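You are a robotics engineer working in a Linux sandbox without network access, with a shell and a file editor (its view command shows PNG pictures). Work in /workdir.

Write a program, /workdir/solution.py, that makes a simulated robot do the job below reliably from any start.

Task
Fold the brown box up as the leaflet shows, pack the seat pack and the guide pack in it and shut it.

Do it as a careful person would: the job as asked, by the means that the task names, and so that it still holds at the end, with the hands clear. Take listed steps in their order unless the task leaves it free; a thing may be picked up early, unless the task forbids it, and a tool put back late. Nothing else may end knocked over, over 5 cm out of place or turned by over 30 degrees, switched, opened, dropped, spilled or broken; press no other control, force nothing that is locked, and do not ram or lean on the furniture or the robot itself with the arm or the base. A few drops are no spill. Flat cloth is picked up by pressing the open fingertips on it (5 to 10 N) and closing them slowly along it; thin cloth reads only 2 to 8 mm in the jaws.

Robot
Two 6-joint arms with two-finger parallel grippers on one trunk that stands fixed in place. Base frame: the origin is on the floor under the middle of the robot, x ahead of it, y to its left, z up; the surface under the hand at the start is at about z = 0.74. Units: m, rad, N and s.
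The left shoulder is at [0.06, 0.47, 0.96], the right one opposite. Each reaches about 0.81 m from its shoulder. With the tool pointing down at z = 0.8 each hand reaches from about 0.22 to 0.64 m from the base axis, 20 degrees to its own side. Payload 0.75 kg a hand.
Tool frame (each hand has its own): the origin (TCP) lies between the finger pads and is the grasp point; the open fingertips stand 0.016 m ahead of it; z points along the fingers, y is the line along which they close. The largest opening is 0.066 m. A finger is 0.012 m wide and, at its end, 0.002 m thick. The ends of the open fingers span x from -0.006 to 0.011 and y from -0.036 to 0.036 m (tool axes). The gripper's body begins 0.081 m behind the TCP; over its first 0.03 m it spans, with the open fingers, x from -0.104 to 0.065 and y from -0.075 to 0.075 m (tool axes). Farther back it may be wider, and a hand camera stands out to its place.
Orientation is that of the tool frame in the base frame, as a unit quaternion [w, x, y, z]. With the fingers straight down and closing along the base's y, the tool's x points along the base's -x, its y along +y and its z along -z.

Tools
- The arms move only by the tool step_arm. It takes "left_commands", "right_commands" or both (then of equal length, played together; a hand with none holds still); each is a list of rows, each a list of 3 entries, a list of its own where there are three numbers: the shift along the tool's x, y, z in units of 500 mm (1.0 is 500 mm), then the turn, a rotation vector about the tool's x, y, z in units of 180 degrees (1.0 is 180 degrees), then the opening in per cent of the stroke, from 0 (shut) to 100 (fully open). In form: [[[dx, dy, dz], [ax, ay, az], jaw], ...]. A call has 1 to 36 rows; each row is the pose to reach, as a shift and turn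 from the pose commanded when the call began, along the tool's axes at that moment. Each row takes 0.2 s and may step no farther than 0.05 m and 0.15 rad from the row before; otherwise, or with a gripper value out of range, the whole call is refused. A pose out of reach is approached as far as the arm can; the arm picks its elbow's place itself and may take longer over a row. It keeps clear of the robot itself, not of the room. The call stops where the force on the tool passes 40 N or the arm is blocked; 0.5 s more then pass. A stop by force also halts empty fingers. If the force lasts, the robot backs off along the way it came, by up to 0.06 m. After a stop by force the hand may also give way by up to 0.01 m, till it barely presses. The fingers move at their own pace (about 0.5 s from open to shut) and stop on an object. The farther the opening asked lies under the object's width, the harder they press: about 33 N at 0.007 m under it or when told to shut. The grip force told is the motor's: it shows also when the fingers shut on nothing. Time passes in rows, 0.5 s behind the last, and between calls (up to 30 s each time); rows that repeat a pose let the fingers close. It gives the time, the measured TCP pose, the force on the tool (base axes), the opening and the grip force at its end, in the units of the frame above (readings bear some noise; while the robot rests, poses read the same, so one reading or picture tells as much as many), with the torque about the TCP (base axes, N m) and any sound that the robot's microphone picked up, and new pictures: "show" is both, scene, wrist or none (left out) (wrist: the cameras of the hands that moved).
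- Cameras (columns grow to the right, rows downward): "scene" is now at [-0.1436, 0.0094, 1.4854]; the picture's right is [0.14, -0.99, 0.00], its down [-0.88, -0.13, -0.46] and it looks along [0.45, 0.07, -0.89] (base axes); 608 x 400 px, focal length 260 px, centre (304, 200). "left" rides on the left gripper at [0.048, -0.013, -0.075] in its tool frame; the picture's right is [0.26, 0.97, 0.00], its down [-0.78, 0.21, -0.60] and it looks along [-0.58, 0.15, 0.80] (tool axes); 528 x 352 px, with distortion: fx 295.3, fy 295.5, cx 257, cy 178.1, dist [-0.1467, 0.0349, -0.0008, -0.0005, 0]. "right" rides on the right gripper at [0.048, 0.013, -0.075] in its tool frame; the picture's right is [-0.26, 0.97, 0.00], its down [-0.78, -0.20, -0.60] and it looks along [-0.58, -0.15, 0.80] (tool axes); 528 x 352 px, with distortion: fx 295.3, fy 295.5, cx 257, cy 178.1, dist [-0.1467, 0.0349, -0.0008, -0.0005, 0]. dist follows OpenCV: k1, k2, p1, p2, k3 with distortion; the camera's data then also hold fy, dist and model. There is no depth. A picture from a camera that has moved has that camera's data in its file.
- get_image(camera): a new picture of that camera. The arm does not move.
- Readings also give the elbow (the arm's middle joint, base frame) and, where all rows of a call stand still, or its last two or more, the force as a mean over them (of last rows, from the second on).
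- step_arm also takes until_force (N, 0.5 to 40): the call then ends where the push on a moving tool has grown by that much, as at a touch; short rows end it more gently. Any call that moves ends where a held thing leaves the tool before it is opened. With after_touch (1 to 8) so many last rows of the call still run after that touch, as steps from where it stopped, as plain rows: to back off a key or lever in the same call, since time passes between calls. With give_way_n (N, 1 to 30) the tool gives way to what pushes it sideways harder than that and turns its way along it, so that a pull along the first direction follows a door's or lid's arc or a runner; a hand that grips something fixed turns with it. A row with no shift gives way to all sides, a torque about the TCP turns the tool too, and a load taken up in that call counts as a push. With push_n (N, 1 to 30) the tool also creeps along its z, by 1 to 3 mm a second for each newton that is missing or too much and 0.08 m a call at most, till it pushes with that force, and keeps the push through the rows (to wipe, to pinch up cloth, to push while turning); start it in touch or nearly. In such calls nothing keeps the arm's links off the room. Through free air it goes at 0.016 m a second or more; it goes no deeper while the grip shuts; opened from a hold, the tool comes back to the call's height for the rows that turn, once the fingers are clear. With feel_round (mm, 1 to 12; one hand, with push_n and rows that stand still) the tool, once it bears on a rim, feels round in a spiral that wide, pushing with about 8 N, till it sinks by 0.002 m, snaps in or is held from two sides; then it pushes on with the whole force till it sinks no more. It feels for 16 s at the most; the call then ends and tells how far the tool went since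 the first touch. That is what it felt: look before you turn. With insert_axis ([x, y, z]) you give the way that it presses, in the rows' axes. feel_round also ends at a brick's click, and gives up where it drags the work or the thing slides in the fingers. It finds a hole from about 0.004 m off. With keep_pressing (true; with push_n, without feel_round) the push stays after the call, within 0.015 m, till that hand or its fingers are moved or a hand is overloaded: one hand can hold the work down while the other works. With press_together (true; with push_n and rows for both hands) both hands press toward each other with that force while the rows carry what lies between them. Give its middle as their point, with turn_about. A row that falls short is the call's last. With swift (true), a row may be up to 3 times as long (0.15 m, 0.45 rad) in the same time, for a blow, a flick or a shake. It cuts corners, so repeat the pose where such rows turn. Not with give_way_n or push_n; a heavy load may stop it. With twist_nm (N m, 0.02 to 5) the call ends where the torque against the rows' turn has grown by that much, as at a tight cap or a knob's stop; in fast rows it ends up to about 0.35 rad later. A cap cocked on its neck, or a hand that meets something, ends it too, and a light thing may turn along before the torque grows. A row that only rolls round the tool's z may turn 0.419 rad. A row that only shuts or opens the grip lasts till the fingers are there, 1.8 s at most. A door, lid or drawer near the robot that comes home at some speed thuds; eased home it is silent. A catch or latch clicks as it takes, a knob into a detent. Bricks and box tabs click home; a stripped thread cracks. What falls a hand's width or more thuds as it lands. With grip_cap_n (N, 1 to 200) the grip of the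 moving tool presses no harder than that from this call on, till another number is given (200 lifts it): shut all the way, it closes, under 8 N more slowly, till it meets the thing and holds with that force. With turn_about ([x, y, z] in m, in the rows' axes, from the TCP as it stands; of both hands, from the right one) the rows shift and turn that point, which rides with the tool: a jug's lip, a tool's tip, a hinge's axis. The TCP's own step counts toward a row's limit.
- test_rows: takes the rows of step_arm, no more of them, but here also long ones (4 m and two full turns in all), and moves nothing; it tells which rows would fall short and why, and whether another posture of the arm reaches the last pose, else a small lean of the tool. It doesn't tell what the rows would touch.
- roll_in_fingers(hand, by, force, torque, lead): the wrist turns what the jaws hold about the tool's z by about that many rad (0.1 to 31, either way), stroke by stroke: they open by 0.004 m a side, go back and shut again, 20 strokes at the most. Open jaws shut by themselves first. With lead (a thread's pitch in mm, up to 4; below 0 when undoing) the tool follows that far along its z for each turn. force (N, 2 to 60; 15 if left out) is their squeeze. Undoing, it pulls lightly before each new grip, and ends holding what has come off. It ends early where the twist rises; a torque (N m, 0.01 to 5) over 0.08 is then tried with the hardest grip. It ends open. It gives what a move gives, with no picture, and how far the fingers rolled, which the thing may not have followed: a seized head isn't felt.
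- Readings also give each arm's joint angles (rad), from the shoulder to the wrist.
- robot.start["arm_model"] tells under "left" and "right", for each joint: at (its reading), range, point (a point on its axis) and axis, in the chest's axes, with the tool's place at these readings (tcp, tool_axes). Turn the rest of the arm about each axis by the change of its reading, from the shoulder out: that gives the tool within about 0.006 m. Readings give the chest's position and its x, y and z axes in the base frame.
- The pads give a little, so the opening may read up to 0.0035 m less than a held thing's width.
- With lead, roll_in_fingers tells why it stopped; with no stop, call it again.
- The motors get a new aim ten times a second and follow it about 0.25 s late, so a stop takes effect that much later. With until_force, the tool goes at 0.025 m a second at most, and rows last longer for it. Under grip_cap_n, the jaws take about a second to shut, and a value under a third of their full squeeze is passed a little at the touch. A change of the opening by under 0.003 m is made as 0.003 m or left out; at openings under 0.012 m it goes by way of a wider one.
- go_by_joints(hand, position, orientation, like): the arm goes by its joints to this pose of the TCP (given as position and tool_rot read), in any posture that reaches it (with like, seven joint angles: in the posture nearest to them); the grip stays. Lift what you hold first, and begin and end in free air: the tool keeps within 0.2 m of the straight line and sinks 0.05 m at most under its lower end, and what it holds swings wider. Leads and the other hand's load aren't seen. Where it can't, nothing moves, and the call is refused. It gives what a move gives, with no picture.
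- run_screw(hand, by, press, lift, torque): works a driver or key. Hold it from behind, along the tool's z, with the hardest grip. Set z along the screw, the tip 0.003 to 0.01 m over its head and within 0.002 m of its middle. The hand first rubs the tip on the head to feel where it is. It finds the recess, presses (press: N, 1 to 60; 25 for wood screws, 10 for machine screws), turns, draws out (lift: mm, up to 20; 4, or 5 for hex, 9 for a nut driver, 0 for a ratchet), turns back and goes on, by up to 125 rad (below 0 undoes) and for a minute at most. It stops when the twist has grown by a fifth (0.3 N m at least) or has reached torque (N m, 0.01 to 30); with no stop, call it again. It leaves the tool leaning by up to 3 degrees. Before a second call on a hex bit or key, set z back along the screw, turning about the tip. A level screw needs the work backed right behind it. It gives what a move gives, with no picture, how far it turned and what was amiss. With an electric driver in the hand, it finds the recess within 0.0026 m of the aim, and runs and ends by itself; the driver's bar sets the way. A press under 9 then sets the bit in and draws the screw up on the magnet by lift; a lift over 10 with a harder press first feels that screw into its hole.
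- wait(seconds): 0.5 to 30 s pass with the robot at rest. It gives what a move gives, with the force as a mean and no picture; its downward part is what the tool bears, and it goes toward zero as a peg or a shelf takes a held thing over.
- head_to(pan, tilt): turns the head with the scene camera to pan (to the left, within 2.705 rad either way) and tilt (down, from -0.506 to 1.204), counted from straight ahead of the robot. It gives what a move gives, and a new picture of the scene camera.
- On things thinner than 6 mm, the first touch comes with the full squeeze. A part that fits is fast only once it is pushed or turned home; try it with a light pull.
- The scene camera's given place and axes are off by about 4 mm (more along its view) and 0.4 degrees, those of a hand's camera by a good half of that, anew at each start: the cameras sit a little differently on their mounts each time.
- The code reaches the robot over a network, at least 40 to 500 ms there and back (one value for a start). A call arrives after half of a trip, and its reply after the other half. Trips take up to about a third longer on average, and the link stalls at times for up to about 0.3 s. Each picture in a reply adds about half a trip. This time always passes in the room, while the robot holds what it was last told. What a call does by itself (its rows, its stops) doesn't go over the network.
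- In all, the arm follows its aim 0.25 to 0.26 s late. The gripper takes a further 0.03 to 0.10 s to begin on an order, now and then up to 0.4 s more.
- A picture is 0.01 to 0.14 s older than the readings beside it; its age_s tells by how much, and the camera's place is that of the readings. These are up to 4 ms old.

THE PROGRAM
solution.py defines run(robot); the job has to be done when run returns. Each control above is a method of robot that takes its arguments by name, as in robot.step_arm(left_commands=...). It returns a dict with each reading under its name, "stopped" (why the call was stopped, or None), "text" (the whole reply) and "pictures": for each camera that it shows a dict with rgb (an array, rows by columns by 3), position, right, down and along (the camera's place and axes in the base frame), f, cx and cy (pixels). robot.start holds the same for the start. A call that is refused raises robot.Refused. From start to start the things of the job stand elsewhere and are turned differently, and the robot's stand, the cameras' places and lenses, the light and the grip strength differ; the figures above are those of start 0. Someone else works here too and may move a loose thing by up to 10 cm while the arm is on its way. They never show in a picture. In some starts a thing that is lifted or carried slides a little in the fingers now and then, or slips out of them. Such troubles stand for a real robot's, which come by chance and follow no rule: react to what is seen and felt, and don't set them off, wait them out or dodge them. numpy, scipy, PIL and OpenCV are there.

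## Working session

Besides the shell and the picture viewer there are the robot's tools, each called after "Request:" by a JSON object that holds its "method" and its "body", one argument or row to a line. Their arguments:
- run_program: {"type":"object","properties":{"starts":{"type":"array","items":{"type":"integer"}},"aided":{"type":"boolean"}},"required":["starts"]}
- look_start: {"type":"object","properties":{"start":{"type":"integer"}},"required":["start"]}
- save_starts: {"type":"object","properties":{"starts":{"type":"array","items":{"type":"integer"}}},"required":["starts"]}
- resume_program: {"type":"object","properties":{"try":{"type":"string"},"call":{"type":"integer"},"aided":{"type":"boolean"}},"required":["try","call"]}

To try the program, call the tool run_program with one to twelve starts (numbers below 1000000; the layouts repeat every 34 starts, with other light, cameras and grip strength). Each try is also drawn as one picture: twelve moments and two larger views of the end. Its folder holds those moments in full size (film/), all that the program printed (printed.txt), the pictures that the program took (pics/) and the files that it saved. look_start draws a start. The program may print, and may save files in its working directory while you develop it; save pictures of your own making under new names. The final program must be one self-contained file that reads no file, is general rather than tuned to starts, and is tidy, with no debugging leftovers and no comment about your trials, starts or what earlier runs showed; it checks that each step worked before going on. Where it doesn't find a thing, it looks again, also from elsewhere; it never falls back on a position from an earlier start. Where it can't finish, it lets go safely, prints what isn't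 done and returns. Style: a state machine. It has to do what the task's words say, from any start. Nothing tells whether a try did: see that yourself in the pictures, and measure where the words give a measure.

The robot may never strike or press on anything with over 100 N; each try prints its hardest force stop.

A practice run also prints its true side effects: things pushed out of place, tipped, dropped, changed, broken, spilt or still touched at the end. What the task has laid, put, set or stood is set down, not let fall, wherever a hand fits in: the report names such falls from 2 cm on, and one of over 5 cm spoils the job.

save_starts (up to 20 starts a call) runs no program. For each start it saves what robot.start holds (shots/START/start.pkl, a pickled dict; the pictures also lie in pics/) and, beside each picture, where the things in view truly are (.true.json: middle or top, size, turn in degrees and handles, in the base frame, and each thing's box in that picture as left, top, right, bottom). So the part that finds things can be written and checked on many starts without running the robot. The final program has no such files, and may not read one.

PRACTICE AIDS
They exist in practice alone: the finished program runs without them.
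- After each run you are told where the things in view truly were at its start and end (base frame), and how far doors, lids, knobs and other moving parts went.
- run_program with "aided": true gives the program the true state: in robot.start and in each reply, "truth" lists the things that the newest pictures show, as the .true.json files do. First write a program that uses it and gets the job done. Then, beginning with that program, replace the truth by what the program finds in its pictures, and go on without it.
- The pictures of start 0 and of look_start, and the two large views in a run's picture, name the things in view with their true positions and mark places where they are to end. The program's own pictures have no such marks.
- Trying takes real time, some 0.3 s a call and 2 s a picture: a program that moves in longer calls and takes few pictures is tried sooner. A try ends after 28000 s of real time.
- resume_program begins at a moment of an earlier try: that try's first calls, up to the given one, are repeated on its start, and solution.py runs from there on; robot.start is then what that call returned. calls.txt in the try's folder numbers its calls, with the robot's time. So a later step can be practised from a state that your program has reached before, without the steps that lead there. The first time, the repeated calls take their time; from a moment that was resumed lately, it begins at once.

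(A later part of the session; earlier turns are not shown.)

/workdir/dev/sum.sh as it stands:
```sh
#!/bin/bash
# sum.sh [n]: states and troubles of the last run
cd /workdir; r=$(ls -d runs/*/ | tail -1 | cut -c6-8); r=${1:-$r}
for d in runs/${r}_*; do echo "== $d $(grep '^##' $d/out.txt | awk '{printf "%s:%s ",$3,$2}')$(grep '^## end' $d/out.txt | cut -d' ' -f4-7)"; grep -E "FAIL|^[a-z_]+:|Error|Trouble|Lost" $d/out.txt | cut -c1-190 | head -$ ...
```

Request:
{"method": "run_program", "body": {
  "starts": [1,2,3,4,5,6,20,23],
  "aided": true
}}

```text
start 1: the program ran to its end; ended at 1122 s after 467 calls; force stops 0; side effects: none; picture: runs/066_start1/film.png
truly, at the start (base frame, m): brown box middle [0.374, -0.203, 0.741], turned 160.0 degrees; seat pack middle [0.329, 0.154, 0.752], turned 145.0 degrees; brown box inside top [0.374, -0.205, 0.743], turned 160.0 degrees; guide pack middle [0.454, 0.147, 0.75], turned 72.0 degrees; brown box left back ear middle [0.44, -0.325, 0.741], turned to 0.0 degrees (shut 90.0, open 0.0); brown box left side middle [0.471, -0.238, 0.741], turned to 0.0 degrees (shut 90.0, open 0.0); brown box back wall middle [0.343, -0.291, 0.741], turned to -0.0 degrees (shut 90.0, open 0.0); brown box left lid wing middle [0.4, -0.408, 0.741], turned to 0.0 degrees (shut 90.0, open 0.0); brown box lid middle [0.314, -0.374, 0.741], turned to 0.0 degrees (shut 90.0, open 0.0); brown box left front ear middle [0.503, -0.148, 0.741], turned to -0.0 degrees (shut 90.0, open 0.0); brown box right front ear middle [0.309, -0.079, 0.741], turned to -0.0 degrees (shut 90.0, open 0.0); brown box right back ear middle [0.246, -0.256, 0.741], turned to 0.0 degrees (shut 90.0, open 0.0); brown box front wall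 middle [0.406, -0.115, 0.741], turned to -0.0 degrees (shut 90.0, open 0.0); brown box inner wall middle [0.422, -0.069, 0.741], turned to 0.0 degrees (shut 90.0, open 0.0); brown box right side middle [0.277, -0.169, 0.741], turned to 0.0 degrees (shut 90.0, open 0.0); brown box wall top middle [0.414, -0.092, 0.741], turned to -0.0 degrees (shut 90.0, open 0.0)
truly, at the end (base frame, m): brown box inside top [0.373, 0.026, 0.743], turned -179.0 degrees; brown box wall top middle [0.373, 0.097, 0.785], turned to 90.0 degrees (shut 90.0, open 0.0); brown box front wall middle [0.373, 0.1, 0.763], turned to 89.3 degrees (shut 90.0, open 0.0); brown box back wall middle [0.374, -0.044, 0.763], turned to 89.5 degrees (shut 90.0, open 0.0); brown box inner wall middle [0.373, 0.093, 0.763], turned to 89.1 degrees (shut 90.0, open 0.0); brown box lid middle [0.374, 0.023, 0.782], turned to 93.0 degrees (shut 90.0, open 0.0); brown box right side middle [0.292, 0.027, 0.763], turned to 89.4 degrees (shut 90.0, open 0.0); brown box left side middle [0.455, 0.029, 0.763], turned to 89.4 degrees (shut 90.0, open 0.0); leaflet middle [0.69, -0.135, 0.873], turned -105.0 degrees
truly, parts that move: brown box left back ear turns from 90 (shut) to 0 (open) degrees: 0 at the start, -23.7 to 146.4 on the way, 89.5 at the end; brown box left side turns from 90 (shut) to 0 (open) degrees: 0 at the start, 0 to 144.4 on the way, 89.4 at the end; brown box back wall turns from 90 (shut) to 0 (open) degrees: -0 at the start, -0.9 to 90.6 on the way, 89.5 at the end; brown box left lid wing turns from 90 (shut) to 0 (open) degrees: 0 at the start, -0.1 to 144.8 on the way, 87.5 at the end; brown box lid turns from 90 (shut) to 0 (open) degrees: 0 at the start, -2.8 to 93 on the way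, 93 at the end; brown box left front ear turns from 90 (shut) to 0 (open) degrees: -0 at the start, -23.8 to 143.2 on the way, 89.5 at the end; brown box right front ear turns from 90 (shut) to 0 (open) degrees: -0 at the start, -13.8 to 145.8 on the way, 89.5 at the end; brown box right back ear turns from 90 (shut) to 0 (open) degrees: 0 at the start, -13.8 to 146.4 on the way, 86.9 at the end

start 2: the program ran to its end; ended at 1122 s after 425 calls; force stops 1, the hardest at 40 N; side effects: none; picture: runs/066_start2/film.png
truly, at the start (base frame, m): brown box middle [0.449, -0.182, 0.741], turned -137.0 degrees; seat pack middle [0.362, 0.152, 0.752], turned 99.0 degrees; brown box inside top [0.451, -0.184, 0.743], turned -137.0 degrees; guide pack middle [0.477, 0.201, 0.75], turned -59.0 degrees; brown box inner wall middle [0.352, -0.078, 0.741], turned to 0.0 degrees (shut 90.0, open 0.0); brown box right side middle [0.374, -0.253, 0.741], turned to 0.0 degrees (shut 90.0, open 0.0); brown box left front ear middle [0.46, -0.042, 0.741], turned to -0.0 degrees (shut 90.0, open 0.0); brown box right front ear middle [0.309, -0.183, 0.741], turned to -0.0 degrees (shut 90.0, open 0.0); brown box wall top middle [0.369, -0.096, 0.741], turned to -0.0 degrees (shut 90.0, open 0.0); brown box front wall middle [0.386, -0.114, 0.741], turned to -0.0 degrees (shut 90.0, open 0.0); brown box right back ear middle [0.438, -0.32, 0.741], turned to 0.0 degrees (shut 90.0, open 0.0); brown box back wall middle [0.513, -0.25, 0.741], turned to -0.0 degrees (shut 90.0, open 0.0); brown box left side middle [0.525, -0.112, 0.741], turned to 0.0 degrees (shut 90.0, open 0.0); brown box right lid wing middle [0.507, -0.38, 0.741], turned to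 0.0 degrees (shut 90.0, open 0.0); brown box left back ear middle [0.588, -0.18, 0.741], turned to 0.0 degrees (shut 90.0, open 0.0); brown box lid middle [0.573, -0.315, 0.741], turned to 0.0 degrees (shut 90.0, open 0.0)
truly, at the end (base frame, m): brown box inside top [0.374, 0.026, 0.743], turned 179.0 degrees; brown box wall top middle [0.375, 0.096, 0.785], turned to 86.1 degrees (shut 90.0, open 0.0); brown box front wall middle [0.375, 0.099, 0.763], turned to 89.3 degrees (shut 90.0, open 0.0); brown box back wall middle [0.373, -0.044, 0.763], turned to 89.7 degrees (shut 90.0, open 0.0); brown box inner wall middle [0.375, 0.092, 0.764], turned to 93.0 degrees (shut 90.0, open 0.0); brown box lid middle [0.374, 0.022, 0.781], turned to 93.1 degrees (shut 90.0, open 0.0); brown box right lid wing middle [0.296, 0.025, 0.765], turned to 87.5 degrees (shut 90.0, open 0.0); brown box right side middle [0.292, 0.029, 0.763], turned to 89.5 degrees (shut 90.0, open 0.0); brown box left side middle [0.456, 0.026, 0.763], turned to 89.5 degrees (shut 90.0, open 0.0); leaflet middle [0.745, -0.137, 0.873], turned -74.0 degrees
truly, parts that move: brown box inner wall turns from 90 (shut) to 0 (open) degrees: 0 at the start, 0 to 123.2 on the way, 93 at the end; brown box right side turns from 90 (shut) to 0 (open) degrees: 0 at the start, 0 to 142.3 on the way, 89.5 at the end; brown box left front ear turns from 90 (shut) to 0 (open) degrees: -0 at the start, -17.2 to 145.9 on the way, 89.5 at the end; brown box right front ear turns from 90 (shut) to 0 (open) degrees: -0 at the start, -18 to 146.5 on the way, 89.5 at the end; brown box wall top turns from 90 (shut) to 0 (open) degrees: -0 at the start, -0.1 to 90.1 on the way, 86.1 at the end; brown box front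 wall turns from 90 (shut) to 0 (open) degrees: -0 at the start, -3.5 to 90.7 on the way, 89.3 at the end; brown box right back ear turns from 90 (shut) to 0 (open) degrees: 0 at the start, -6.5 to 146.5 on the way, 90.8 at the end; brown box back wall turns from 90 (shut) to 0 (open) degrees: -0 at the start, -1.5 to 90.6 on the way, 89.7 at the end

start 3: the program ran to its end; ended at 1563 s after 587 calls; force stops 9, the hardest at 40 N; side effects: none; picture: runs/066_start3/film.png
truly, at the start (base frame, m): brown box middle [0.443, -0.014, 0.741], turned 176.0 degrees; seat pack middle [0.349, 0.262, 0.752], turned 51.0 degrees; brown box inside top [0.443, -0.016, 0.743], turned 176.0 degrees; guide pack middle [0.518, 0.208, 0.75], turned 54.0 degrees; brown box right back ear middle [0.334, -0.1, 0.741], turned to 0.0 degrees (shut 90.0, open 0.0); brown box right side middle [0.34, -0.007, 0.741], turned to 0.0 degrees (shut 90.0, open 0.0); brown box right front ear middle [0.347, 0.088, 0.741], turned to -0.0 degrees (shut 90.0, open 0.0); brown box right lid wing middle [0.337, -0.192, 0.741], turned to 0.0 degrees (shut 90.0, open 0.0); brown box back wall middle [0.437, -0.107, 0.741], turned to -0.0 degrees (shut 90.0, open 0.0); brown box inner wall middle [0.453, 0.128, 0.741], turned to 0.0 degrees (shut 90.0, open 0.0); brown box wall top middle [0.451, 0.104, 0.741], turned to -0.0 degrees (shut 90.0, open 0.0); brown box front wall middle [0.449, 0.079, 0.741], turned to -0.0 degrees (shut 90.0, open 0.0); brown box lid middle [0.431, -0.195, 0.741], turned to 0.0 degrees (shut 90.0, open 0.0); brown box left back ear middle [0.539, -0.114, 0.741], turned to 0.0 degrees (shut 90.0, open 0.0); brown box left side middle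 [0.546, -0.021, 0.741], turned to 0.0 degrees (shut 90.0, open 0.0); brown box lid flap middle [0.425, -0.278, 0.741], turned to 0.0 degrees (shut 90.0, open 0.0)
truly, at the end (base frame, m): brown box wall top middle [0.369, 0.073, 0.785], turned to 84.0 degrees (shut 90.0, open 0.0); brown box back wall middle [0.354, -0.067, 0.763], turned to 86.9 degrees (shut 90.0, open 0.0); brown box front wall middle [0.369, 0.077, 0.763], turned to 89.4 degrees (shut 90.0, open 0.0); brown box inner wall middle [0.369, 0.07, 0.764], turned to 95.0 degrees (shut 90.0, open 0.0); brown box lid flap middle [0.368, 0.065, 0.769], turned to 87.1 degrees (shut 90.0, open 0.0); brown box lid middle [0.361, -0.002, 0.785], turned to 92.3 degrees (shut 90.0, open 0.0); brown box right side middle [0.281, 0.014, 0.763], turned to 89.5 degrees (shut 90.0, open 0.0); brown box right lid wing middle [0.284, 0.009, 0.769], turned to 87.4 degrees (shut 90.0, open 0.0); brown box left side middle [0.443, -0.003, 0.763], turned to 89.5 degrees (shut 90.0, open 0.0); leaflet middle [0.736, -0.153, 0.873], turned -100.0 degrees
truly, parts that move: brown box right back ear turns from 90 (shut) to 0 (open) degrees: 0 at the start, -11.8 to 146.3 on the way, 89.3 at the end; brown box right side turns from 90 (shut) to 0 (open) degrees: 0 at the start, 0 to 145.6 on the way, 89.5 at the end; brown box right front ear turns from 90 (shut) to 0 (open) degrees: -0 at the start, -27 to 167 on the way, 89.5 at the end; brown box right lid wing turns from 90 (shut) to 0 (open) degrees: 0 at the start, -0.1 to 144.7 on the way, 87.4 at the end; brown box back wall turns from 90 (shut) to 0 (open) degrees: -0 at the start, -0.9 to 90.6 on the way, 86.9 at the end; brown box inner wall turns from 90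 (shut) to 0 (open) degrees: 0 at the start, 0 to 153.2 on the way, 95 at the end; brown box wall top turns from 90 (shut) to 0 (open) degrees: -0 at the start, -2.4 to 89.7 on the way, 84 at the end; brown box front wall turns from 90 (shut) to 0 (open) degrees: -0 at the start, -3.7 to 116 on the way, 89.4 at the end

start 4: the program ran to its end; ended at 437 s after 199 calls; force stops 0; side effects: none; picture: runs/066_start4/film.png
truly, at the start (base frame, m): brown box middle [0.433, -0.099, 0.741], turned 179.0 degrees; seat pack middle [0.3, 0.23, 0.752], turned 161.0 degrees; brown box inside top [0.433, -0.101, 0.743], turned 179.0 degrees; guide pack middle [0.477, 0.254, 0.75], turned 167.0 degrees; brown box back wall middle [0.431, -0.193, 0.741], turned to -0.0 degrees (shut 90.0, open 0.0); brown box right side middle [0.33, -0.098, 0.741], turned to 0.0 degrees (shut 90.0, open 0.0); brown box right back ear middle [0.328, -0.19, 0.741], turned to 0.0 degrees (shut 90.0, open 0.0); brown box front wall middle [0.434, -0.006, 0.741], turned to -0.0 degrees (shut 90.0, open 0.0); brown box lid middle [0.43, -0.281, 0.741], turned to 0.0 degrees (shut 90.0, open 0.0); brown box left side middle [0.536, -0.101, 0.741], turned to 0.0 degrees (shut 90.0, open 0.0); brown box right lid wing middle [0.337, -0.282, 0.741], turned to 0.0 degrees (shut 90.0, open 0.0); brown box left back ear middle [0.534, -0.194, 0.741], turned to 0.0 degrees (shut 90.0, open 0.0); brown box right front ear middle [0.331, -0.003, 0.741], turned to -0.0 degrees (shut 90.0, open 0.0); brown box wall top middle [0.435, 0.019, 0.741], turned to -0.0 degrees (shut 90.0, open 0.0); brown box inner wall middle [0.435, 0.043, 0.741], turned to 0.0 degrees (shut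 90.0, open 0.0); brown box left lid wing middle [0.523, -0.285, 0.741], turned to 0.0 degrees (shut 90.0, open 0.0)
truly, at the end (base frame, m): brown box middle [0.385, -0.191, 0.741], turned -180.0 degrees; seat pack middle [0.3, 0.23, 0.752], turned 161.0 degrees; brown box inside top [0.385, -0.193, 0.743], turned -180.0 degrees; guide pack middle [0.477, 0.254, 0.75], turned 167.0 degrees; brown box inner wall middle [0.384, -0.048, 0.742], turned to -0.0 degrees (shut 90.0, open 0.0); brown box wall top middle [0.384, -0.073, 0.742], turned to -0.1 degrees (shut 90.0, open 0.0); brown box lid flap middle [0.387, -0.456, 0.741], turned to -0.0 degrees (shut 90.0, open 0.0); brown box right front ear middle [0.299, -0.096, 0.763], turned to -0.7 degrees (shut 90.0, open 0.0); brown box front wall middle [0.385, -0.098, 0.742], turned to 0.2 degrees (shut 90.0, open 0.0); brown box left front ear middle [0.472, -0.096, 0.763], turned to -9.8 degrees (shut 90.0, open 0.0); brown box right lid wing middle [0.294, -0.376, 0.742], turned to 0.1 degrees (shut 90.0, open 0.0); brown box lid middle [0.387, -0.372, 0.742], turned to -0.1 degrees (shut 90.0, open 0.0); brown box right back ear middle [0.301, -0.284, 0.763], turned to -0.8 degrees (shut 90.0, open 0.0); brown box left lid wing middle [0.48, -0.374, 0.742], turned to 0.0 degrees (shut 90.0, open 0.0); brown box back wall middle [0.386, -0.284, 0.742], turned to 0.0 degrees (shut 90.0, open 0.0); brown box left side middle [0.469, -0.19, 0.763], turned to 85.5 degrees (shut 90.0, open 0.0)
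truly, parts that move: brown box back wall turns from 90 (shut) to 0 (open) degrees: -0 at the start, -0 to 0.2 on the way, 0 at the end; brown box right side turns from 90 (shut) to 0 (open) degrees: 0 at the start, 0 to 136.8 on the way, 81.2 at the end; brown box right back ear turns from 90 (shut) to 0 (open) degrees: 0 at the start, -5.1 to 0.3 on the way, -0.8 at the end; brown box front wall turns from 90 (shut) to 0 (open) degrees: -0 at the start, -0 to 0.9 on the way, 0.2 at the end; brown box lid turns from 90 (shut) to 0 (open) degrees: 0 at the start, -0.2 to 0 on the way, -0.1 at the end; brown box left side turns from 90 (shut) to 0 (open) degrees: 0 at the start, 0 to 144.1 on the way, 85.5 at the end; brown box right lid wing turns from 90 (shut) to 0 (open) degrees: 0 at the start, 0 to 0.1 on the way, 0.1 at the end; brown box left back ear turns from 90 (shut) to 0 (open) degrees: 0 at the start, -22.9 to 0.3 on the way, -9.8 at the end

start 5: the program ran to its end; ended at 1503 s after 611 calls; force stops 9, the hardest at 40 N; side effects: none; picture: runs/066_start5/film.png
truly, at the start (base frame, m): brown box middle [0.421, -0.208, 0.741], turned -165.0 degrees; seat pack middle [0.366, 0.179, 0.752], turned -103.0 degrees; brown box inside top [0.421, -0.21, 0.743], turned -165.0 degrees; guide pack middle [0.537, 0.2, 0.75], turned -17.0 degrees; brown box right side middle [0.321, -0.234, 0.741], turned to 0.0 degrees (shut 90.0, open 0.0); brown box back wall middle [0.445, -0.298, 0.741], turned to -0.0 degrees (shut 90.0, open 0.0); brown box front wall middle [0.397, -0.118, 0.741], turned to -0.0 degrees (shut 90.0, open 0.0); brown box right back ear middle [0.345, -0.324, 0.741], turned to 0.0 degrees (shut 90.0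, open 0.0); brown box left side middle [0.521, -0.182, 0.741], turned to 0.0 degrees (shut 90.0, open 0.0); brown box wall top middle [0.391, -0.094, 0.741], turned to -0.0 degrees (shut 90.0, open 0.0); brown box right front ear middle [0.297, -0.142, 0.741], turned to -0.0 degrees (shut 90.0, open 0.0); brown box left back ear middle [0.544, -0.271, 0.741], turned to 0.0 degrees (shut 90.0, open 0.0); brown box inner wall middle [0.385, -0.07, 0.741], turned to 0.0 degrees (shut 90.0, open 0.0); brown box left front ear middle [0.496, -0.09, 0.741], turned to -0.0 degrees (shut 90.0, open 0.0); brown box lid middle [0.467, -0.383, 0.741], turned to 0.0 degrees (shut 90.0, open 0.0); brown box right lid wing middle [0.377, -0.409, 0.741], turned to 0.0 degrees (shut 90.0, open 0.0)
truly, at the end (base frame, m): brown box inside top [0.371, 0.023, 0.743], turned 180.0 degrees; brown box wall top middle [0.372, 0.093, 0.785], turned to 81.8 degrees (shut 90.0, open 0.0); brown box back wall middle [0.371, -0.047, 0.763], turned to 90.2 degrees (shut 90.0, open 0.0); brown box front wall middle [0.372, 0.097, 0.763], turned to 89.4 degrees (shut 90.0, open 0.0); brown box inner wall middle [0.372, 0.09, 0.764], turned to 97.1 degrees (shut 90.0, open 0.0); brown box lid middle [0.371, 0.02, 0.781], turned to 92.7 degrees (shut 90.0, open 0.0); brown box right side middle [0.29, 0.025, 0.763], turned to 89.5 degrees (shut 90.0, open 0.0); brown box left side middle [0.453, 0.024, 0.763], turned to 89.5 degrees (shut 90.0, open 0.0); leaflet middle [0.747, -0.167, 0.873], turned -90.0 degrees
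truly, parts that move: brown box right side turns from 90 (shut) to 0 (open) degrees: 0 at the start, 0 to 141.1 on the way, 89.5 at the end; brown box back wall turns from 90 (shut) to 0 (open) degrees: -0 at the start, -1 to 90.6 on the way, 90.2 at the end; brown box front wall turns from 90 (shut) to 0 (open) degrees: -0 at the start, -3.9 to 115 on the way, 89.4 at the end; brown box right back ear turns from 90 (shut) to 0 (open) degrees: 0 at the start, -0.9 to 146.3 on the way, 89.6 at the end; brown box left side turns from 90 (shut) to 0 (open) degrees: 0 at the start, 0 to 140.5 on the way, 89.5 at the end; brown box wall top turns from 90 (shut) to 0 (open) degrees: -0 at the start, -0.1 to 84.9 on the way, 81.8 at the end; brown box right front ear turns from 90 (shut) to 0 (open) degrees: -0 at the start, -14.2 to 169.5 on the way, 89.5 at the end; brown box left back ear turns from 90 (shut) to 0 (open) degrees: 0 at the start, -12.9 to 146.7 on the way, 86.5 at the end

start 6: the program ran to its end; ended at 918 s after 343 calls; force stops 5, the hardest at 40 N; side effects: none; picture: runs/066_start6/film.png
truly, at the start (base frame, m): brown box middle [0.425, -0.033, 0.741], turned -150.0 degrees; seat pack middle [0.401, 0.2, 0.752], turned -104.0 degrees; brown box inside top [0.426, -0.034, 0.743], turned -150.0 degrees; guide pack middle [0.525, 0.198, 0.75], turned -83.0 degrees; brown box right side middle [0.336, -0.085, 0.741], turned to 0.0 degrees (shut 90.0, open 0.0); brown box right back ear middle [0.383, -0.165, 0.741], turned to 0.0 degrees (shut 90.0, open 0.0); brown box right front ear middle [0.288, -0.003, 0.741], turned to -0.0 degrees (shut 90.0, open 0.0); brown box back wall middle [0.473, -0.113, 0.741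], turned to -0.0 degrees (shut 90.0, open 0.0); brown box front wall middle [0.378, 0.048, 0.741], turned to -0.0 degrees (shut 90.0, open 0.0); brown box wall top middle [0.366, 0.069, 0.741], turned to -0.0 degrees (shut 90.0, open 0.0); brown box right lid wing middle [0.438, -0.239, 0.741], turned to 0.0 degrees (shut 90.0, open 0.0); brown box inner wall middle [0.353, 0.09, 0.741], turned to 0.0 degrees (shut 90.0, open 0.0); brown box lid middle [0.517, -0.189, 0.741], turned to 0.0 degrees (shut 90.0, open 0.0); brown box left side middle [0.514, 0.019, 0.741], turned to 0.0 degrees (shut 90.0, open 0.0); brown box left front ear middle [0.466, 0.102, 0.741], turned to -0.0 degrees (shut 90.0, open 0.0); brown box left back ear middle [0.561, -0.061, 0.741], turned to 0.0 degrees (shut 90.0, open 0.0)
truly, at the end (base frame, m): brown box middle [0.378, -0.065, 0.742], turned -178.0 degrees; seat pack middle [0.409, 0.249, 0.752], turned -91.0 degrees; brown box inside top [0.378, -0.066, 0.743], turned -178.0 degrees; brown box inner wall middle [0.375, 0.019, 0.803], turned to 61.8 degrees (shut 90.0, open 0.0); brown box right front ear middle [0.311, 0.001, 0.771], turned to 90.4 degrees (shut 90.0, open 0.0); brown box wall top middle [0.374, 0.03, 0.782], turned to 1.5 degrees (shut 90.0, open 0.0); brown box right back ear middle [0.314, -0.137, 0.77], turned to 85.8 degrees (shut 90.0, open 0.0); brown box left back ear middle [0.447, -0.132, 0.77], turned to 86.6 degrees (shut 90.0, open 0.0); brown box front wall middle [0.375, 0.018, 0.76], turned to 60.9 degrees (shut 90.0, open 0.0); brown box right side middle [0.288, -0.068, 0.762], turned to 68.4 degrees (shut 90.0, open 0.0); brown box back wall middle [0.381, -0.158, 0.742], turned to 0.0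 degrees (shut 90.0, open 0.0); brown box left side middle [0.467, -0.061, 0.762], turned to 69.1 degrees (shut 90.0, open 0.0); brown box left front ear middle [0.439, 0.006, 0.771], turned to 90.0 degrees (shut 90.0, open 0.0); brown box lid middle [0.384, -0.246, 0.742], turned to -0.0 degrees (shut 90.0, open 0.0); brown box right lid wing middle [0.291, -0.252, 0.742], turned to 0.1 degrees (shut 90.0, open 0.0); brown box left lid wing middle [0.478, -0.245, 0.742], turned to 0.1 degrees (shut 90.0, open 0.0)
truly, parts that move: brown box right side turns from 90 (shut) to 0 (open) degrees: 0 at the start, 0 to 141.9 on the way, 68.4 at the end; brown box right back ear turns from 90 (shut) to 0 (open) degrees: 0 at the start, -16.7 to 146.5 on the way, 85.8 at the end; brown box right front ear turns from 90 (shut) to 0 (open) degrees: -0 at the start, -16.7 to 146.7 on the way, 90.4 at the end; brown box back wall turns from 90 (shut) to 0 (open) degrees: -0 at the start, -0.9 to 1.5 on the way, 0 at the end; brown box front wall turns from 90 (shut) to 0 (open) degrees: -0 at the start, -3.9 to 105.3 on the way, 60.9 at the end; brown box wall top turns from 90 (shut) to 0 (open) degrees: -0 at the start, -0.1 to 11 on the way, 1.5 at the end; brown box right lid wing turns from 90 (shut) to 0 (open) degrees: 0 at the start, 0 to 0.1 on the way, 0.1 at the end; brown box inner wall turns from 90 (shut) to 0 (open) degrees: 0 at the start, 0 to 104.7 on the way, 61.8 at the end

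start 20: the program ran to its end; ended at 1206 s after 505 calls; force stops 1, the hardest at 40 N; side effects: none; picture: runs/066_start20/film.png
truly, at the start (base frame, m): brown box middle [0.342, -0.165, 0.741], turned 15.0 degrees; seat pack middle [0.316, 0.238, 0.752], turned -174.0 degrees; brown box inside top [0.342, -0.163, 0.743], turned 15.0 degrees; guide pack middle [0.436, 0.153, 0.75], turned -103.0 degrees; brown box left side middle [0.243, -0.192, 0.741], turned to 0.0 degrees (shut 90.0, open 0.0); brown box front wall middle [0.367, -0.255, 0.741], turned to -0.0 degrees (shut 90.0, open 0.0); brown box back wall middle [0.318, -0.075, 0.741], turned to -0.0 degrees (shut 90.0, open 0.0); brown box lid flap middle [0.273, 0.09, 0.741], turned to 0.0 degrees (shut 90.0, open 0.0); brown box left front ear middle [0.268, -0.284, 0.741], turned to -0.0 degrees (shut 90.0, open 0.0); brown box left back ear middle [0.219, -0.103, 0.741], turned to 0.0 degrees (shut 90.0, open 0.0); brown box wall top middle [0.374, -0.279, 0.741], turned to -0.0 degrees (shut 90.0, open 0.0); brown box lid middle [0.295, 0.01, 0.741], turned to 0.0 degrees (shut 90.0, open 0.0); brown box right side middle [0.442, -0.138, 0.741], turned to 0.0 degrees (shut 90.0, open 0.0); brown box inner wall middle [0.38, -0.303, 0.741], turned to 0.0 degrees (shut 90.0, open 0.0); brown box right lid wing middle [0.384, 0.037, 0.741], turned to 0.0 degrees (shut 90.0, open 0.0); brown box left lid wing middle [0.204, -0.012, 0.741], turned to 0.0 degrees (shut 90.0, open 0.0)
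truly, at the end (base frame, m): brown box inside top [0.375, 0.025, 0.743], turned 179.0 degrees; brown box wall top middle [0.376, 0.095, 0.785], turned to 79.7 degrees (shut 90.0, open 0.0); brown box back wall middle [0.374, -0.045, 0.763], turned to 90.5 degrees (shut 90.0, open 0.0); brown box front wall middle [0.376, 0.098, 0.763], turned to 89.4 degrees (shut 90.0, open 0.0); brown box inner wall middle [0.376, 0.091, 0.765], turned to 99.1 degrees (shut 90.0, open 0.0); brown box lid middle [0.375, 0.022, 0.781], turned to 92.3 degrees (shut 90.0, open 0.0); brown box right lid wing middle [0.297, 0.025, 0.765], turned to 87.5 degrees (shut 90.0, open 0.0); brown box right side middle [0.293, 0.028, 0.763], turned to 89.5 degrees (shut 90.0, open 0.0); brown box left side middle [0.456, 0.025, 0.763], turned to 89.5 degrees (shut 90.0, open 0.0); leaflet middle [0.656, -0.081, 0.873], turned -82.0 degrees
truly, parts that move: brown box left side turns from 90 (shut) to 0 (open) degrees: 0 at the start, 0 to 142 on the way, 89.5 at the end; brown box front wall turns from 90 (shut) to 0 (open) degrees: -0 at the start, -2.1 to 91.4 on the way, 89.4 at the end; brown box back wall turns from 90 (shut) to 0 (open) degrees: -0 at the start, -1.1 to 90.6 on the way, 90.5 at the end; brown box lid flap turns from 90 (shut) to 0 (open) degrees: 0 at the start, -13.4 to 133.3 on the way, 88 at the end; brown box left front ear turns from 90 (shut) to 0 (open) degrees: -0 at the start, -17.2 to 145.8 on the way, 89.5 at the end; brown box left back ear turns from 90 (shut) to 0 (open) degrees: 0 at the start, -17.2 to 146.2 on the way, 89.9 at the end; brown box wall top turns from 90 (shut) to 0 (open) degrees: -0 at the start, -0.1 to 82.5 on the way, 79.7 at the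 end; brown box lid turns from 90 (shut) to 0 (open) degrees: 0 at the start, -1.9 to 92.3 on the way, 92.3 at the end

start 23: the program ran to its end; ended at 1021 s after 394 calls; force stops 0; side effects: none; picture: runs/066_start23/film.png
truly, at the start (base frame, m): brown box middle [0.433, -0.032, 0.741], turned 166.0 degrees; seat pack middle [0.31, 0.201, 0.752], turned -48.0 degrees; brown box inside top [0.433, -0.033, 0.743], turned 166.0 degrees; guide pack middle [0.469, 0.253, 0.75], turned -165.0 degrees; brown box right back ear middle [0.31, -0.096, 0.741], turned to 0.0 degrees (shut 90.0, open 0.0); brown box right side middle [0.333, -0.006, 0.741], turned to 0.0 degrees (shut 90.0, open 0.0); brown box right lid wing middle [0.297, -0.187, 0.741], turned to 0.0 degrees (shut 90.0, open 0.0); brown box back wall middle [0.41, -0.122, 0.741], turned to -0.0 degrees (shut 90.0, open 0.0); brown box lid middle [0.388, -0.207, 0.741], turned to 0.0 degrees (shut 90.0, open 0.0); brown box right front ear middle [0.357, 0.086, 0.741], turned to -0.0 degrees (shut 90.0, open 0.0); brown box inner wall middle [0.468, 0.107, 0.741], turned to 0.0 degrees (shut 90.0, open 0.0); brown box front wall middle [0.456, 0.059, 0.741], turned to -0.0 degrees (shut 90.0, open 0.0); brown box wall top middle [0.462, 0.083, 0.741], turned to -0.0 degrees (shut 90.0, open 0.0); brown box lid flap middle [0.368, -0.288, 0.741], turned to 0.0 degrees (shut 90.0, open 0.0); brown box left back ear middle [0.51, -0.147, 0.741], turned to 0.0 degrees (shut 90.0, open 0.0); brown box left lid wing middle [0.478, -0.233, 0.741], turned to 0.0 degrees (shut 90.0, open 0.0)
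truly, at the end (base frame, m): brown box inside top [0.37, 0.024, 0.743], turned 180.0 degrees; brown box wall top middle [0.37, 0.094, 0.785], turned to 89.5 degrees (shut 90.0, open 0.0); brown box front wall middle [0.37, 0.098, 0.763], turned to 89.3 degrees (shut 90.0, open 0.0); brown box back wall middle [0.369, -0.045, 0.763], turned to 90.5 degrees (shut 90.0, open 0.0); brown box inner wall middle [0.37, 0.091, 0.763], turned to 89.5 degrees (shut 90.0, open 0.0); brown box lid middle [0.37, 0.021, 0.781], turned to 92.3 degrees (shut 90.0, open 0.0); brown box right side middle [0.288, 0.026, 0.763], turned to 89.6 degrees (shut 90.0, open 0.0); brown box right lid wing middle [0.292, 0.023, 0.765], turned to 87.5 degrees (shut 90.0, open 0.0); brown box left side middle [0.451, 0.026, 0.763], turned to 89.5 degrees (shut 90.0, open 0.0); leaflet middle [0.705, -0.159, 0.873], turned -107.0 degrees
truly, parts that move: brown box right back ear turns from 90 (shut) to 0 (open) degrees: 0 at the start, -22 to 146.8 on the way, 89.9 at the end; brown box right side turns from 90 (shut) to 0 (open) degrees: 0 at the start, 0 to 143.8 on the way, 89.6 at the end; brown box right lid wing turns from 90 (shut) to 0 (open) degrees: 0 at the start, -0.2 to 144.3 on the way, 87.5 at the end; brown box back wall turns from 90 (shut) to 0 (open) degrees: -0 at the start, -0.9 to 90.7 on the way, 90.5 at the end; brown box lid turns from 90 (shut) to 0 (open) degrees: 0 at the start, -1.6 to 92.3 on the way, 92.3 at the end; brown box right front ear turns from 90 (shut) to 0 (open) degrees: -0 at the start, -22 to 146.2 on the way, 89.5 at the end; brown box inner wall turns from 90 (shut) to 0 (open) degrees: 0 at the start, 0 to 126.3 on the way, 89.5 at the end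; brown box front wall turns from 90 (shut) to 0 (open) degrees: -0 at the start, -2.6 to 90.7 on the way, 89.3 at the end
```

```bash
cd /workdir; dev/sum.sh
```

```text
== runs/066_start1 look:0 calibrate:5 clear_table:49 turn_blank:74 raise_sides:74 recover:208 look:215 raise_sides:217 fold_ears:229 crease_front:280 crease_inner:303 roll_front:315 latch_front:325 crease_back:350 fold_lid:362 pack:407 shut:437 467:end t 1122 real 1676
raise_sides: a side does not stay up
 v 437 pack guide sl FAIL 0.34/44 s1 moved[0 0 0] err[-0.3 -3.6 -0.8]  |  
== runs/066_start2 look:0 calibrate:5 clear_table:49 turn_blank:74 raise_sides:74 fold_ears:177 crease_front:227 crease_inner:250 roll_front:262 latch_front:272 crease_back:308 fold_lid:320 pack:365 shut:395 425:end t 1120 real 1565
 v 395 pack guide sl FAIL 0.33/43 s1 moved[0 0 0] err[1.4 -1.9 -0.3]  |  
== runs/066_start20 look:0 calibrate:5 clear_table:49 recover:55 look:62 clear_table:64 recover:66 look:71 clear_table:74 turn_blank:88 raise_sides:179 fold_ears:265 crease_front:315 crease_inner:338 roll_front:350 latch_front:360 crease_back:388 fold_lid:400 pack:445 shut:475 505:end t 1206 real 1726
clear_table: the left hand reads a width of 0.0 mm
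 v 66 clear_table guide s FAIL 0.00/50 s0 moved[0 0 0] err[-76.8 -43.3 -4.4]  |  
clear_table: the guide pack is not where it was
== runs/066_start23 look:0 calibrate:5 clear_table:49 turn_blank:63 raise_sides:63 fold_ears:139 crease_front:189 crease_inner:212 roll_front:224 latch_front:234 crease_back:258 fold_lid:270 pack:315 recover:339 look:346 pack:349 shut:364 394:end t 1020 real 1502
pack: stopped in row 14 (left hand): the held thing left the tool; the commanded pose is now the measured one
== runs/066_start3 look:0 calibrate:5 clear_table:49 turn_blank:63 raise_sides:63 fold_ears:150 crease_front:200 crease_inner:223 roll_front:235 recover:245 look:254 crease_front:256 crease_inner:257 roll_front:257 recover:268 look:278 crease_front:280 crease_inner:281 roll_front:281 latch_front:292 recover:333 look:336 crease_front:338 crease_inner:349 roll_front:349 recover:361 look:370 crease_front:372 crease_inner:373 roll_front:373 latch_front:383 crease_back:413 fold_lid:425 pack:470 recover:494 look:501 pack:504 recover:518 look:525 pack:528 shut:558 587:end t 1561 real 2156
roll_front: the left hand reads a width of 25.1 mm
roll_front: the left hand reads a width of 4.2 mm
latch_front: the front wall has not latched
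roll_front: the left hand reads a width of 18.2 mm
pack: stopped in row 10 (left hand): the held thing left the tool; the commanded pose is now the measured one
 v 515 pack.carry brown sl FAIL 0.46/357 s56 moved[0 0 0] err[4.4 18.1 4.7] top 88/84 side+ 84/89 side- 85/89 fe+ 86/90 fe- 85/90 |  
pack: the brown box is not where it was
 v 558 pack guide sl FAIL 0.13/53 s1 moved[0 0 0] err[5.3 -4.7 -0.9]  |  
== runs/066_start4 look:0 calibrate:5 clear_table:49 turn_blank:52 raise_sides:52 fold_ears:138 recover:145 look:152 fold_ears:154 recover:158 look:165 fold_ears:167 recover:171 look:178 fold_ears:180 recover:184 look:191 fold_ears:193 199:end t 436 real 533
 v 145 slide.drag brown s FAIL 0.54/239 s0 moved[0 0 0] err[1.9 -0.5 0.2] side- 85/81 fe- -4/-1 be+ -4/-10 be- -4/-1 |  
fold_ears: the brown box is not where it was
 v 158 press.approach brown sl FAIL 0.59/331 s2 moved[0 0 0] err[2.1 -0.2 0.1] be- -4/-1 |  
fold_ears: the brown box is not where it was
 v 171 press.approach brown sl FAIL 0.60/329 s1 moved[0 0 0] err[1.7 -0.6 0.1] be- -4/-1 |  
fold_ears: the brown box is not where it was
 v 184 press.approach brown sl FAIL 0.59/338 s2 moved[0 0 0] err[2.3 -0.8 0.0] be- -4/-1 |  
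fold_ears: the brown box is not where it was
== runs/066_start5 look:0 calibrate:5 clear_table:49 turn_blank:74 raise_sides:74 fold_ears:171 crease_front:221 crease_inner:244 roll_front:256 latch_front:266 recover:307 look:310 crease_front:312 crease_inner:323 roll_front:323 recover:334 look:343 crease_front:345 crease_inner:346 roll_front:346 recover:356 look:365 crease_front:367 crease_inner:368 roll_front:368 latch_front:379 recover:419 look:423 crease_front:425 crease_inner:436 roll_front:436 recover:446 look:455 crease_front:457 crease_inner:458 roll_front:458 latch_front:469 crease_back:494 fold_lid:506 pack:551 shut:581 611:end t 1502 real 2129
latch_front: the front wall has not latched
roll_front: the left hand reads a width of 6.6 mm
roll_front: the left hand reads a width of 5.9 mm
latch_front: the front wall has not latched
roll_front: the left hand reads a width of 7.0 mm
 v 581 pack guide sl FAIL 0.45/40 s1 moved[0 0 0] err[3.8 -1.7 -1.0]  |  
== runs/066_start6 look:0 calibrate:5 clear_table:49 turn_blank:74 raise_sides:74 fold_ears:153 crease_front:204 crease_inner:227 roll_front:239 recover:249 look:258 crease_front:260 crease_inner:261 roll_front:261 recover:272 look:281 crease_front:283 crease_inner:284 roll_front:284 recover:295 look:304 crease_front:306 crease_inner:307 roll_front:307 recover:317 look:326 crease_front:328 crease_inner:329 roll_front:329 343:end t 918 real 1205
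roll_front: the left hand reads a width of 26.8 mm
roll_front: the left hand reads a width of 24.2 mm
roll_front: the left hand reads a width of 29.1 mm
roll_front: the left hand reads a width of 22.6 mm
roll_front: the left hand reads a width of 21.3 mm
```

```bash
cd /workdir && for s in 6 3; do echo == $s; awk '/^## .* roll_front/{c++} c>=1&&c<=2' runs/066_start$s/out.txt | grep -E "roll_front|let_go.lift l|recover.survey" | grep -v "press.app" | cut -c1-190 | head -18; done; echo; awk '/^## 256/,/^## 346/' runs/066_start5/out.txt | grep -vE "survey.watch|press.app|^## .* (look|crease)" | cut -c1-170
```

```text
== 6
## 239 roll_front t 602 real 790  
  m 243 roll_front.press r[-18.3 -12.1 3.1] e[2 -0 -0] F[-1 -1 -14] w66.0  
  m 244 roll_front.approach l[-29.6 136.8 69.0] e[0 2 -2] F[1 -6 -7] w66.0  
 v 246 roll_front.approach brown sl ok 0.92/202 s1 moved[-0 -0 -0] err[1.9 1.7 0.5]  |  
  m 247 roll_front l[-28.7 54.0 66.8] e[1 -1 2] F[-0 -1 6] w62.7 front 91 fe+ 90 fe- 90 
  m 249 roll_front l[-26.5 50.3 50.1] e[3 -18 34] F[-0 1 -5] w26.8 box[377 -51 2] front 99 top 6 inner 78 side+ 74 side- 75 fe+ 134 fe- 133 STOP stopped in row 29 (left hand): the force on t
roll_front: the left hand reads a width of 26.8 mm
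  m 251 let_go.lift l[-58.3 67.8 180.4] e[-3 -1 2] F[-2 3 5] w33.3 front 56 top 1 inner 59 
 v 258 recover.survey brown slr ok 0.81/621 s11 moved[4 -3 -1] err[5.4 1.5 -0.6] front 52/56 top 40/1 inner 20/59 side+ 86/74 side- 85/75 |  
## 261 roll_front t 674 real 871  
  m 265 roll_front.press r[-18.9 -11.3 3.4] e[1 1 -0] F[-1 -1 -14] w65.8  
  m 266 roll_front.approach l[-30.9 121.7 95.2] e[-1 -0 2] F[3 -6 -5] w66.0  
 v 268 roll_front.approach brown sl ok 0.93/210 s1 moved[0 -0 0] err[5.4 1.2 -0.5] front 52/56 top 44/1 inner 18/59 side+ 86/74 side- 85/75 |  
  m 269 roll_front l[-28.8 53.3 66.2] e[1 -1 1] F[0 -4 1] w62.4 front 94 fe+ 106 
  m 272 roll_front l[-25.3 50.7 50.2] e[5 -18 34] F[1 1 -9] w24.2 box[379 -56 2] front 98 top 6 inner 78 fe+ 131 STOP stopped in row 29 (left hand): the force on the tool passed  STOP stoppe
roll_front: the left hand reads a width of 24.2 mm
  m 274 let_go.lift l[-58.4 68.3 179.8] e[-4 1 1] F[-1 3 2] w33.0 front 56 top 1 inner 59 
 v 281 recover.survey brown slr ok 0.82/604 s7 moved[2 -4 -0] err[5.1 0.8 -0.6] front 52/56 top 43/1 inner 18/59 side+ 85/75 side- 85/75 | box[379 -54 2]  
== 3
## 235 roll_front t 596 real 807  
  m 239 roll_front.press r[-20.6 -10.9 3.0] e[-1 1 -0] F[-0 -2 -11] w65.9  
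  m 240 roll_front.approach l[-29.2 134.2 71.8] e[1 -0 -0] F[-0 -1 -1] w66.0  
 v 242 roll_front.approach brown sl ok 0.93/285 s0 moved[-0 -1 -0] err[-0.1 -2.3 0.0]  |  
  m 243 roll_front l[-29.6 53.1 66.5] e[0 -2 1] F[0 -3 2] w62.4 front 91 fe+ 90 fe- 90 
  m 245 roll_front l[-25.9 54.9 44.5] e[4 -14 29] F[-2 2 2] w25.1 box[381 -46 1] top -1 inner 107 fe+ 99 fe- 101 STOP stopped in row 29 (left hand): the force on the tool passed 
roll_front: the left hand reads a width of 25.1 mm
  m 247 let_go.lift l[-56.3 70.5 182.2] e[-2 1 4] F[-4 5 9] w33.5 front 52 top 1 inner 62 
 v 254 recover.survey brown slr ok 0.95/700 s7 moved[1 -3 -1] err[-0.6 -2.5 -0.3] front 47/52 top 42/1 inner 23/62 |  
## 257 roll_front t 666 real 890  
  m 261 roll_front.press r[-20.3 -12.4 3.2] e[-0 -0 -0] F[-0 -0 -9] w66.0  
  m 262 roll_front.approach l[-29.8 124.9 91.2] e[0 -0 1] F[1 -2 -5] w65.5  
 v 264 roll_front.approach brown sl ok 0.94/293 s5 moved[-0 -1 -0] err[-0.0 -2.7 -0.2] front 46/52 top 44/1 inner 22/62 |  
  m 265 roll_front l[-29.7 54.7 66.9] e[0 -0 2] F[0 -3 2] w62.0 front 91 fe+ 101 fe- 103 
  m 268 roll_front l[-29.1 50.5 40.8] e[1 -18 25] F[1 2 -4] w4.2 box[381 -47 1] front 114 top -2 inner 153 side+ 55 side- 55 fe+ 160 fe- 160 STOP stopped in row 5 (left hand): the held thing
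roll_front: the left hand reads a width of 4.2 mm
  m 271 let_go.lift l[-55.0 69.5 180.3] e[-1 0 2] F[-2 3 2] w33.1 front 66 inner 85 fe+ 97 fe- 97 
 v 278 recover.survey brown slr ok 0.78/706 s8 moved[6 -2 -1] err[5.9 -4.0 -1.4] front 61/66 top 31/2 inner 64/85 side+ 83/68 side- 85/70 fe+ 88/97 fe- 86/97 |  

## 256 roll_front t 580 real 792  
  m 260 roll_front.press r[-19.5 -10.6 3.7] e[0 1 0] F[-1 -2 -11] w65.8  
  m 261 roll_front.approach l[-30.4 134.3 69.0] e[-0 -1 -2] F[1 -3 -5] w66.1  
 v 263 roll_front.approach brown sl ok 0.94/274 s0 moved[0 -0 -0] err[2.3 0.1 -0.1]  |  
  m 264 roll_front l[-29.0 52.9 68.1] e[1 -2 3] F[0 -3 3] w62.3 front 91 side+ 83 fe+ 96 fe- 96 
  m 266 roll_front l[-23.0 50.6 53.1] e[7 -18 37] F[-0 -1 -4] w8.8 box[380 -56 1] front 97 top 8 inner 76 side+ 75 side- 75 fe+ 121 fe- 123 STOP stopped in row 29 (left h
## 266 latch_front t 614 real 841  
  m 267 latch_front l[-22.9 51.3 55.7] e[0 1 3] F[-1 -1 3] w0.0 front 93 top 5 inner 73 fe+ 102 fe- 102 
  m 268 latch_front l[-23.0 49.1 54.4] e[-0 -2 11] F[1 -2 -9] w0.0 top 8 fe+ 106 fe- 107 
  m 269 latch_front l[-23.0 48.3 54.1] e[-0 -1 12] F[3 -5 -11] w0.0 top 13 inner 71 fe+ 108 fe- 108 
  m 270 latch_front l[-22.9 48.0 53.8] e[0 -0 12] F[3 -5 -12] w0.0 top 14 
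  m 271 latch_front l[-22.8 49.6 54.4] e[0 2 1] F[-1 1 1] w0.0 top 8 inner 76 fe+ 106 fe- 106 
  m 272 latch_front.lift r[-17.4 -15.2 22.6] e[0 -0 -1] F[-1 -2 -2] w66.1 top 7 
  m 273 latch_front r[54.1 59.1 68.1] e[-1 -1 -2] F[-2 -2 1] w18.9 fe+ 104 fe- 104 
 v 275 latch_front brown sr ok 0.69/202 s10 moved[4 -8 -1] err[4.0 1.5 -0.2] front 90/93 top 56/6 inner 118/76 side+ 85/76 side- 84/76 fe+ 89/104 fe- 86/104 | top 6 
  m 276 latch_front r[54.3 65.8 54.1] e[-1 -0 2] F[1 -0 1] w0.0 fe+ 101 fe- 101 
  m 277 latch_front r[54.8 66.6 54.2] e[-1 0 3] F[1 0 0] w0.0 fe+ 97 fe- 97 
  m 278 latch_front r[55.5 68.4 53.5] e[-0 3 3] F[-0 -2 -2] w0.0 front 90 inner 83 fe+ 91 fe- 91 
  m 279 latch_front r[55.5 68.6 53.1] e[0 5 6] F[1 -0 -6] w0.0 inner 85 
  m 280 latch_front r[55.2 67.0 52.5] e[-0 3 5] F[-2 1 -14] w0.0 top 8 side+ 78 side- 78 fe+ 93 fe- 93 
  m 281 latch_front r[55.1 66.8 52.0] e[-0 3 5] F[-2 2 -17] w0.0 top 10 inner 88 
  m 282 latch_front l[-30.6 60.0 53.0] e[-2 2 -2] F[-1 1 -1] w0.0 inner 91 
  m 283 latch_front r[54.7 66.7 51.2] e[-1 3 4] F[-2 1 -15] w0.0 inner 94 
  m 284 latch_front l[-31.0 60.6 52.1] e[-0 0 -1] F[-2 1 -1] w0.0 top 12 inner 98 side+ 80 side- 80 
  m 285 latch_front r[54.4 66.9 50.1] e[-1 3 3] F[-3 0 -15] w0.0 inner 100 
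  m 286 latch_front l[-31.5 60.7 51.4] e[-0 -0 -0] F[-2 2 -1] w0.0 top 13 inner 102 
  m 287 latch_front r[54.1 66.6 49.7] e[-1 3 2] F[-3 0 -15] w0.0  
  m 288 latch_front l[-31.7 60.9 51.1] e[-0 0 -0] F[-1 1 -2] w0.0 side+ 81 side- 81 
  m 289 latch_front r[53.8 66.4 49.7] e[-2 3 3] F[-3 1 -16] w0.0 top 14 
  m 290 latch_front l[-32.0 60.9 50.7] e[-0 0 -0] F[-2 2 -1] w0.0 top 15 
  m 291 latch_front r[53.7 66.2 49.6] e[-2 3 2] F[-3 1 -16] w0.0 box[379 -57 1] inner 103 
  m 292 latch_front l[-32.3 61.3 50.5] e[-0 0 -0] F[-1 1 -3] w0.0 top 17 
  m 294 latch_front r[51.6 66.2 47.9] e[-4 3 1] F[-2 -0 -12] w0.7 box[380 -56 1] front 88 top 13 inner 106 fe+ 89 fe- 89 STOP stopped in row 2 (right hand): the force on 
  m 295 latch_front l[-33.0 62.3 48.6] e[-0 0 -1] F[-2 2 -5] w0.0 top 15 inner 108 
  m 296 latch_front r[51.4 65.9 47.5] e[-4 3 0] F[-2 1 -18] w0.7  
  m 297 latch_front l[-33.4 62.6 47.8] e[-0 0 -1] F[-1 2 -5] w0.0 top 18 inner 111 side+ 83 side- 83 
  m 298 latch_front.release l[-56.6 65.7 92.3] e[-1 -1 -0] F[0 -0 -3] w32.9 box[369 -45 -8] inner 108 
  m 299 latch_front r[52.4 55.2 38.7] e[-3 -8 -8] F[0 -1 -8] w0.0 front 90 top 23 inner 110 
  m 301 latch_front r[50.9 44.1 20.8] e[-1 -1 -0] F[1 1 -3] w0.0 top 27 inner 115 side+ 85 side- 85 
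  m 302 latch_front r[56.5 -40.1 101.9] e[2 -0 2] F[-2 -2 3] w0.0 box[373 -40 -8] front 54 top 14 inner 68 fe+ 87 fe- 87 
 v 307 latch_front.survey brown slr ok 0.96/606 s29 moved[-9 15 -8] err[2.6 0.2 -0.6] front 50/54 top 44/14 inner 40/68 |  
latch_front: the front wall has not latched
## 307 recover t 703 real 967  
 v 310 recover.survey brown slr ok 0.94/597 s1 moved[-0 0 -0] err[2.2 0.5 -0.6] front 50/54 top 47/14 inner 37/68 |  
  m 316 slide.press r[0.6 -8.8 2.0] e[1 1 -0] F[-0 -1 -17] w65.8  
  m 317 slide.drag r[12.3 -12.0 2.1] e[1 -4 0] F[1 5 -19] w66.1 box[383 -45 -1] front 51 
  m 318 slide.drag r[12.2 -12.1 2.1] e[-0 -0 -0] F[0 0 -14] w66.1  
 v 319 slide.drag brown s ok 0.96/254 s1 moved[-1 1 -0] err[1.9 2.4 -0.0] top 49/14 inner 36/68 |  
  m 320 slide.lift r[0.8 -10.6 69.8] e[-0 -0 -2] F[1 0 -0] w66.1  
 v 322 crease_front.slide brown sr ok 0.97/345 s2 moved[-0 -0 0] err[1.9 2.3 -0.2] top 49/14 inner 36/68 |  
  m 323 crease_front.watch r[-41.4 -321.8 197.9] e[-1 -1 -1] F[-0 -1 -0] w66.1  
## 323 roll_front t 728 real 1010  
  m 327 roll_front.press r[-20.0 -11.0 3.9] e[0 1 0] F[1 0 -16] w65.8  
  m 328 roll_front.approach l[-29.4 124.3 92.2] e[1 0 1] F[2 -4 -5] w66.1  
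 v 330 roll_front.approach brown sl ok 0.94/266 s2 moved[0 -1 -0] err[1.9 1.2 -0.3] top 48/14 inner 37/68 |  
  m 331 roll_front l[-29.5 53.6 67.9] e[0 -1 3] F[2 -5 1] w62.3 front 91 fe- 96 
  m 334 roll_front l[-24.2 49.9 51.0] e[6 -19 35] F[-3 5 -5] w6.6 box[384 -50 -1] front 102 top 19 inner 61 side+ 72 side- 72 fe- 143 STOP stopped in row 31 (left hand): 
roll_front: the left hand reads a width of 6.6 mm
## 334 recover t 759 real 1065  
  m 335 let_go.release l[-54.5 68.3 59.1] e[1 -0 0] F[-4 4 5] w32.5 front 74 top 15 inner 77 fe- 90 
  m 336 let_go.lift l[-56.3 66.5 178.0] e[-2 -2 -0] F[-4 5 7] w32.5 front 58 top 14 inner 68 
  m 337 let_go.release r[-20.4 -31.7 47.4] e[-0 0 -1] F[0 -0 -1] w66.1  
  m 338 let_go.lift r[-20.2 -31.3 177.4] e[0 0 -1] F[-1 -2 -0] w66.1  
 v 343 recover.survey brown slr ok 0.78/657 s5 moved[5 -6 -1] err[5.3 -0.3 -0.5] front 55/58 top 39/14 inner 47/68 side+ 85/72 side- 85/72 |  
  m 346 crease_front.watch r[-40.7 -322.4 200.3] e[0 -1 2] F[3 1 -4] w66.1  
```

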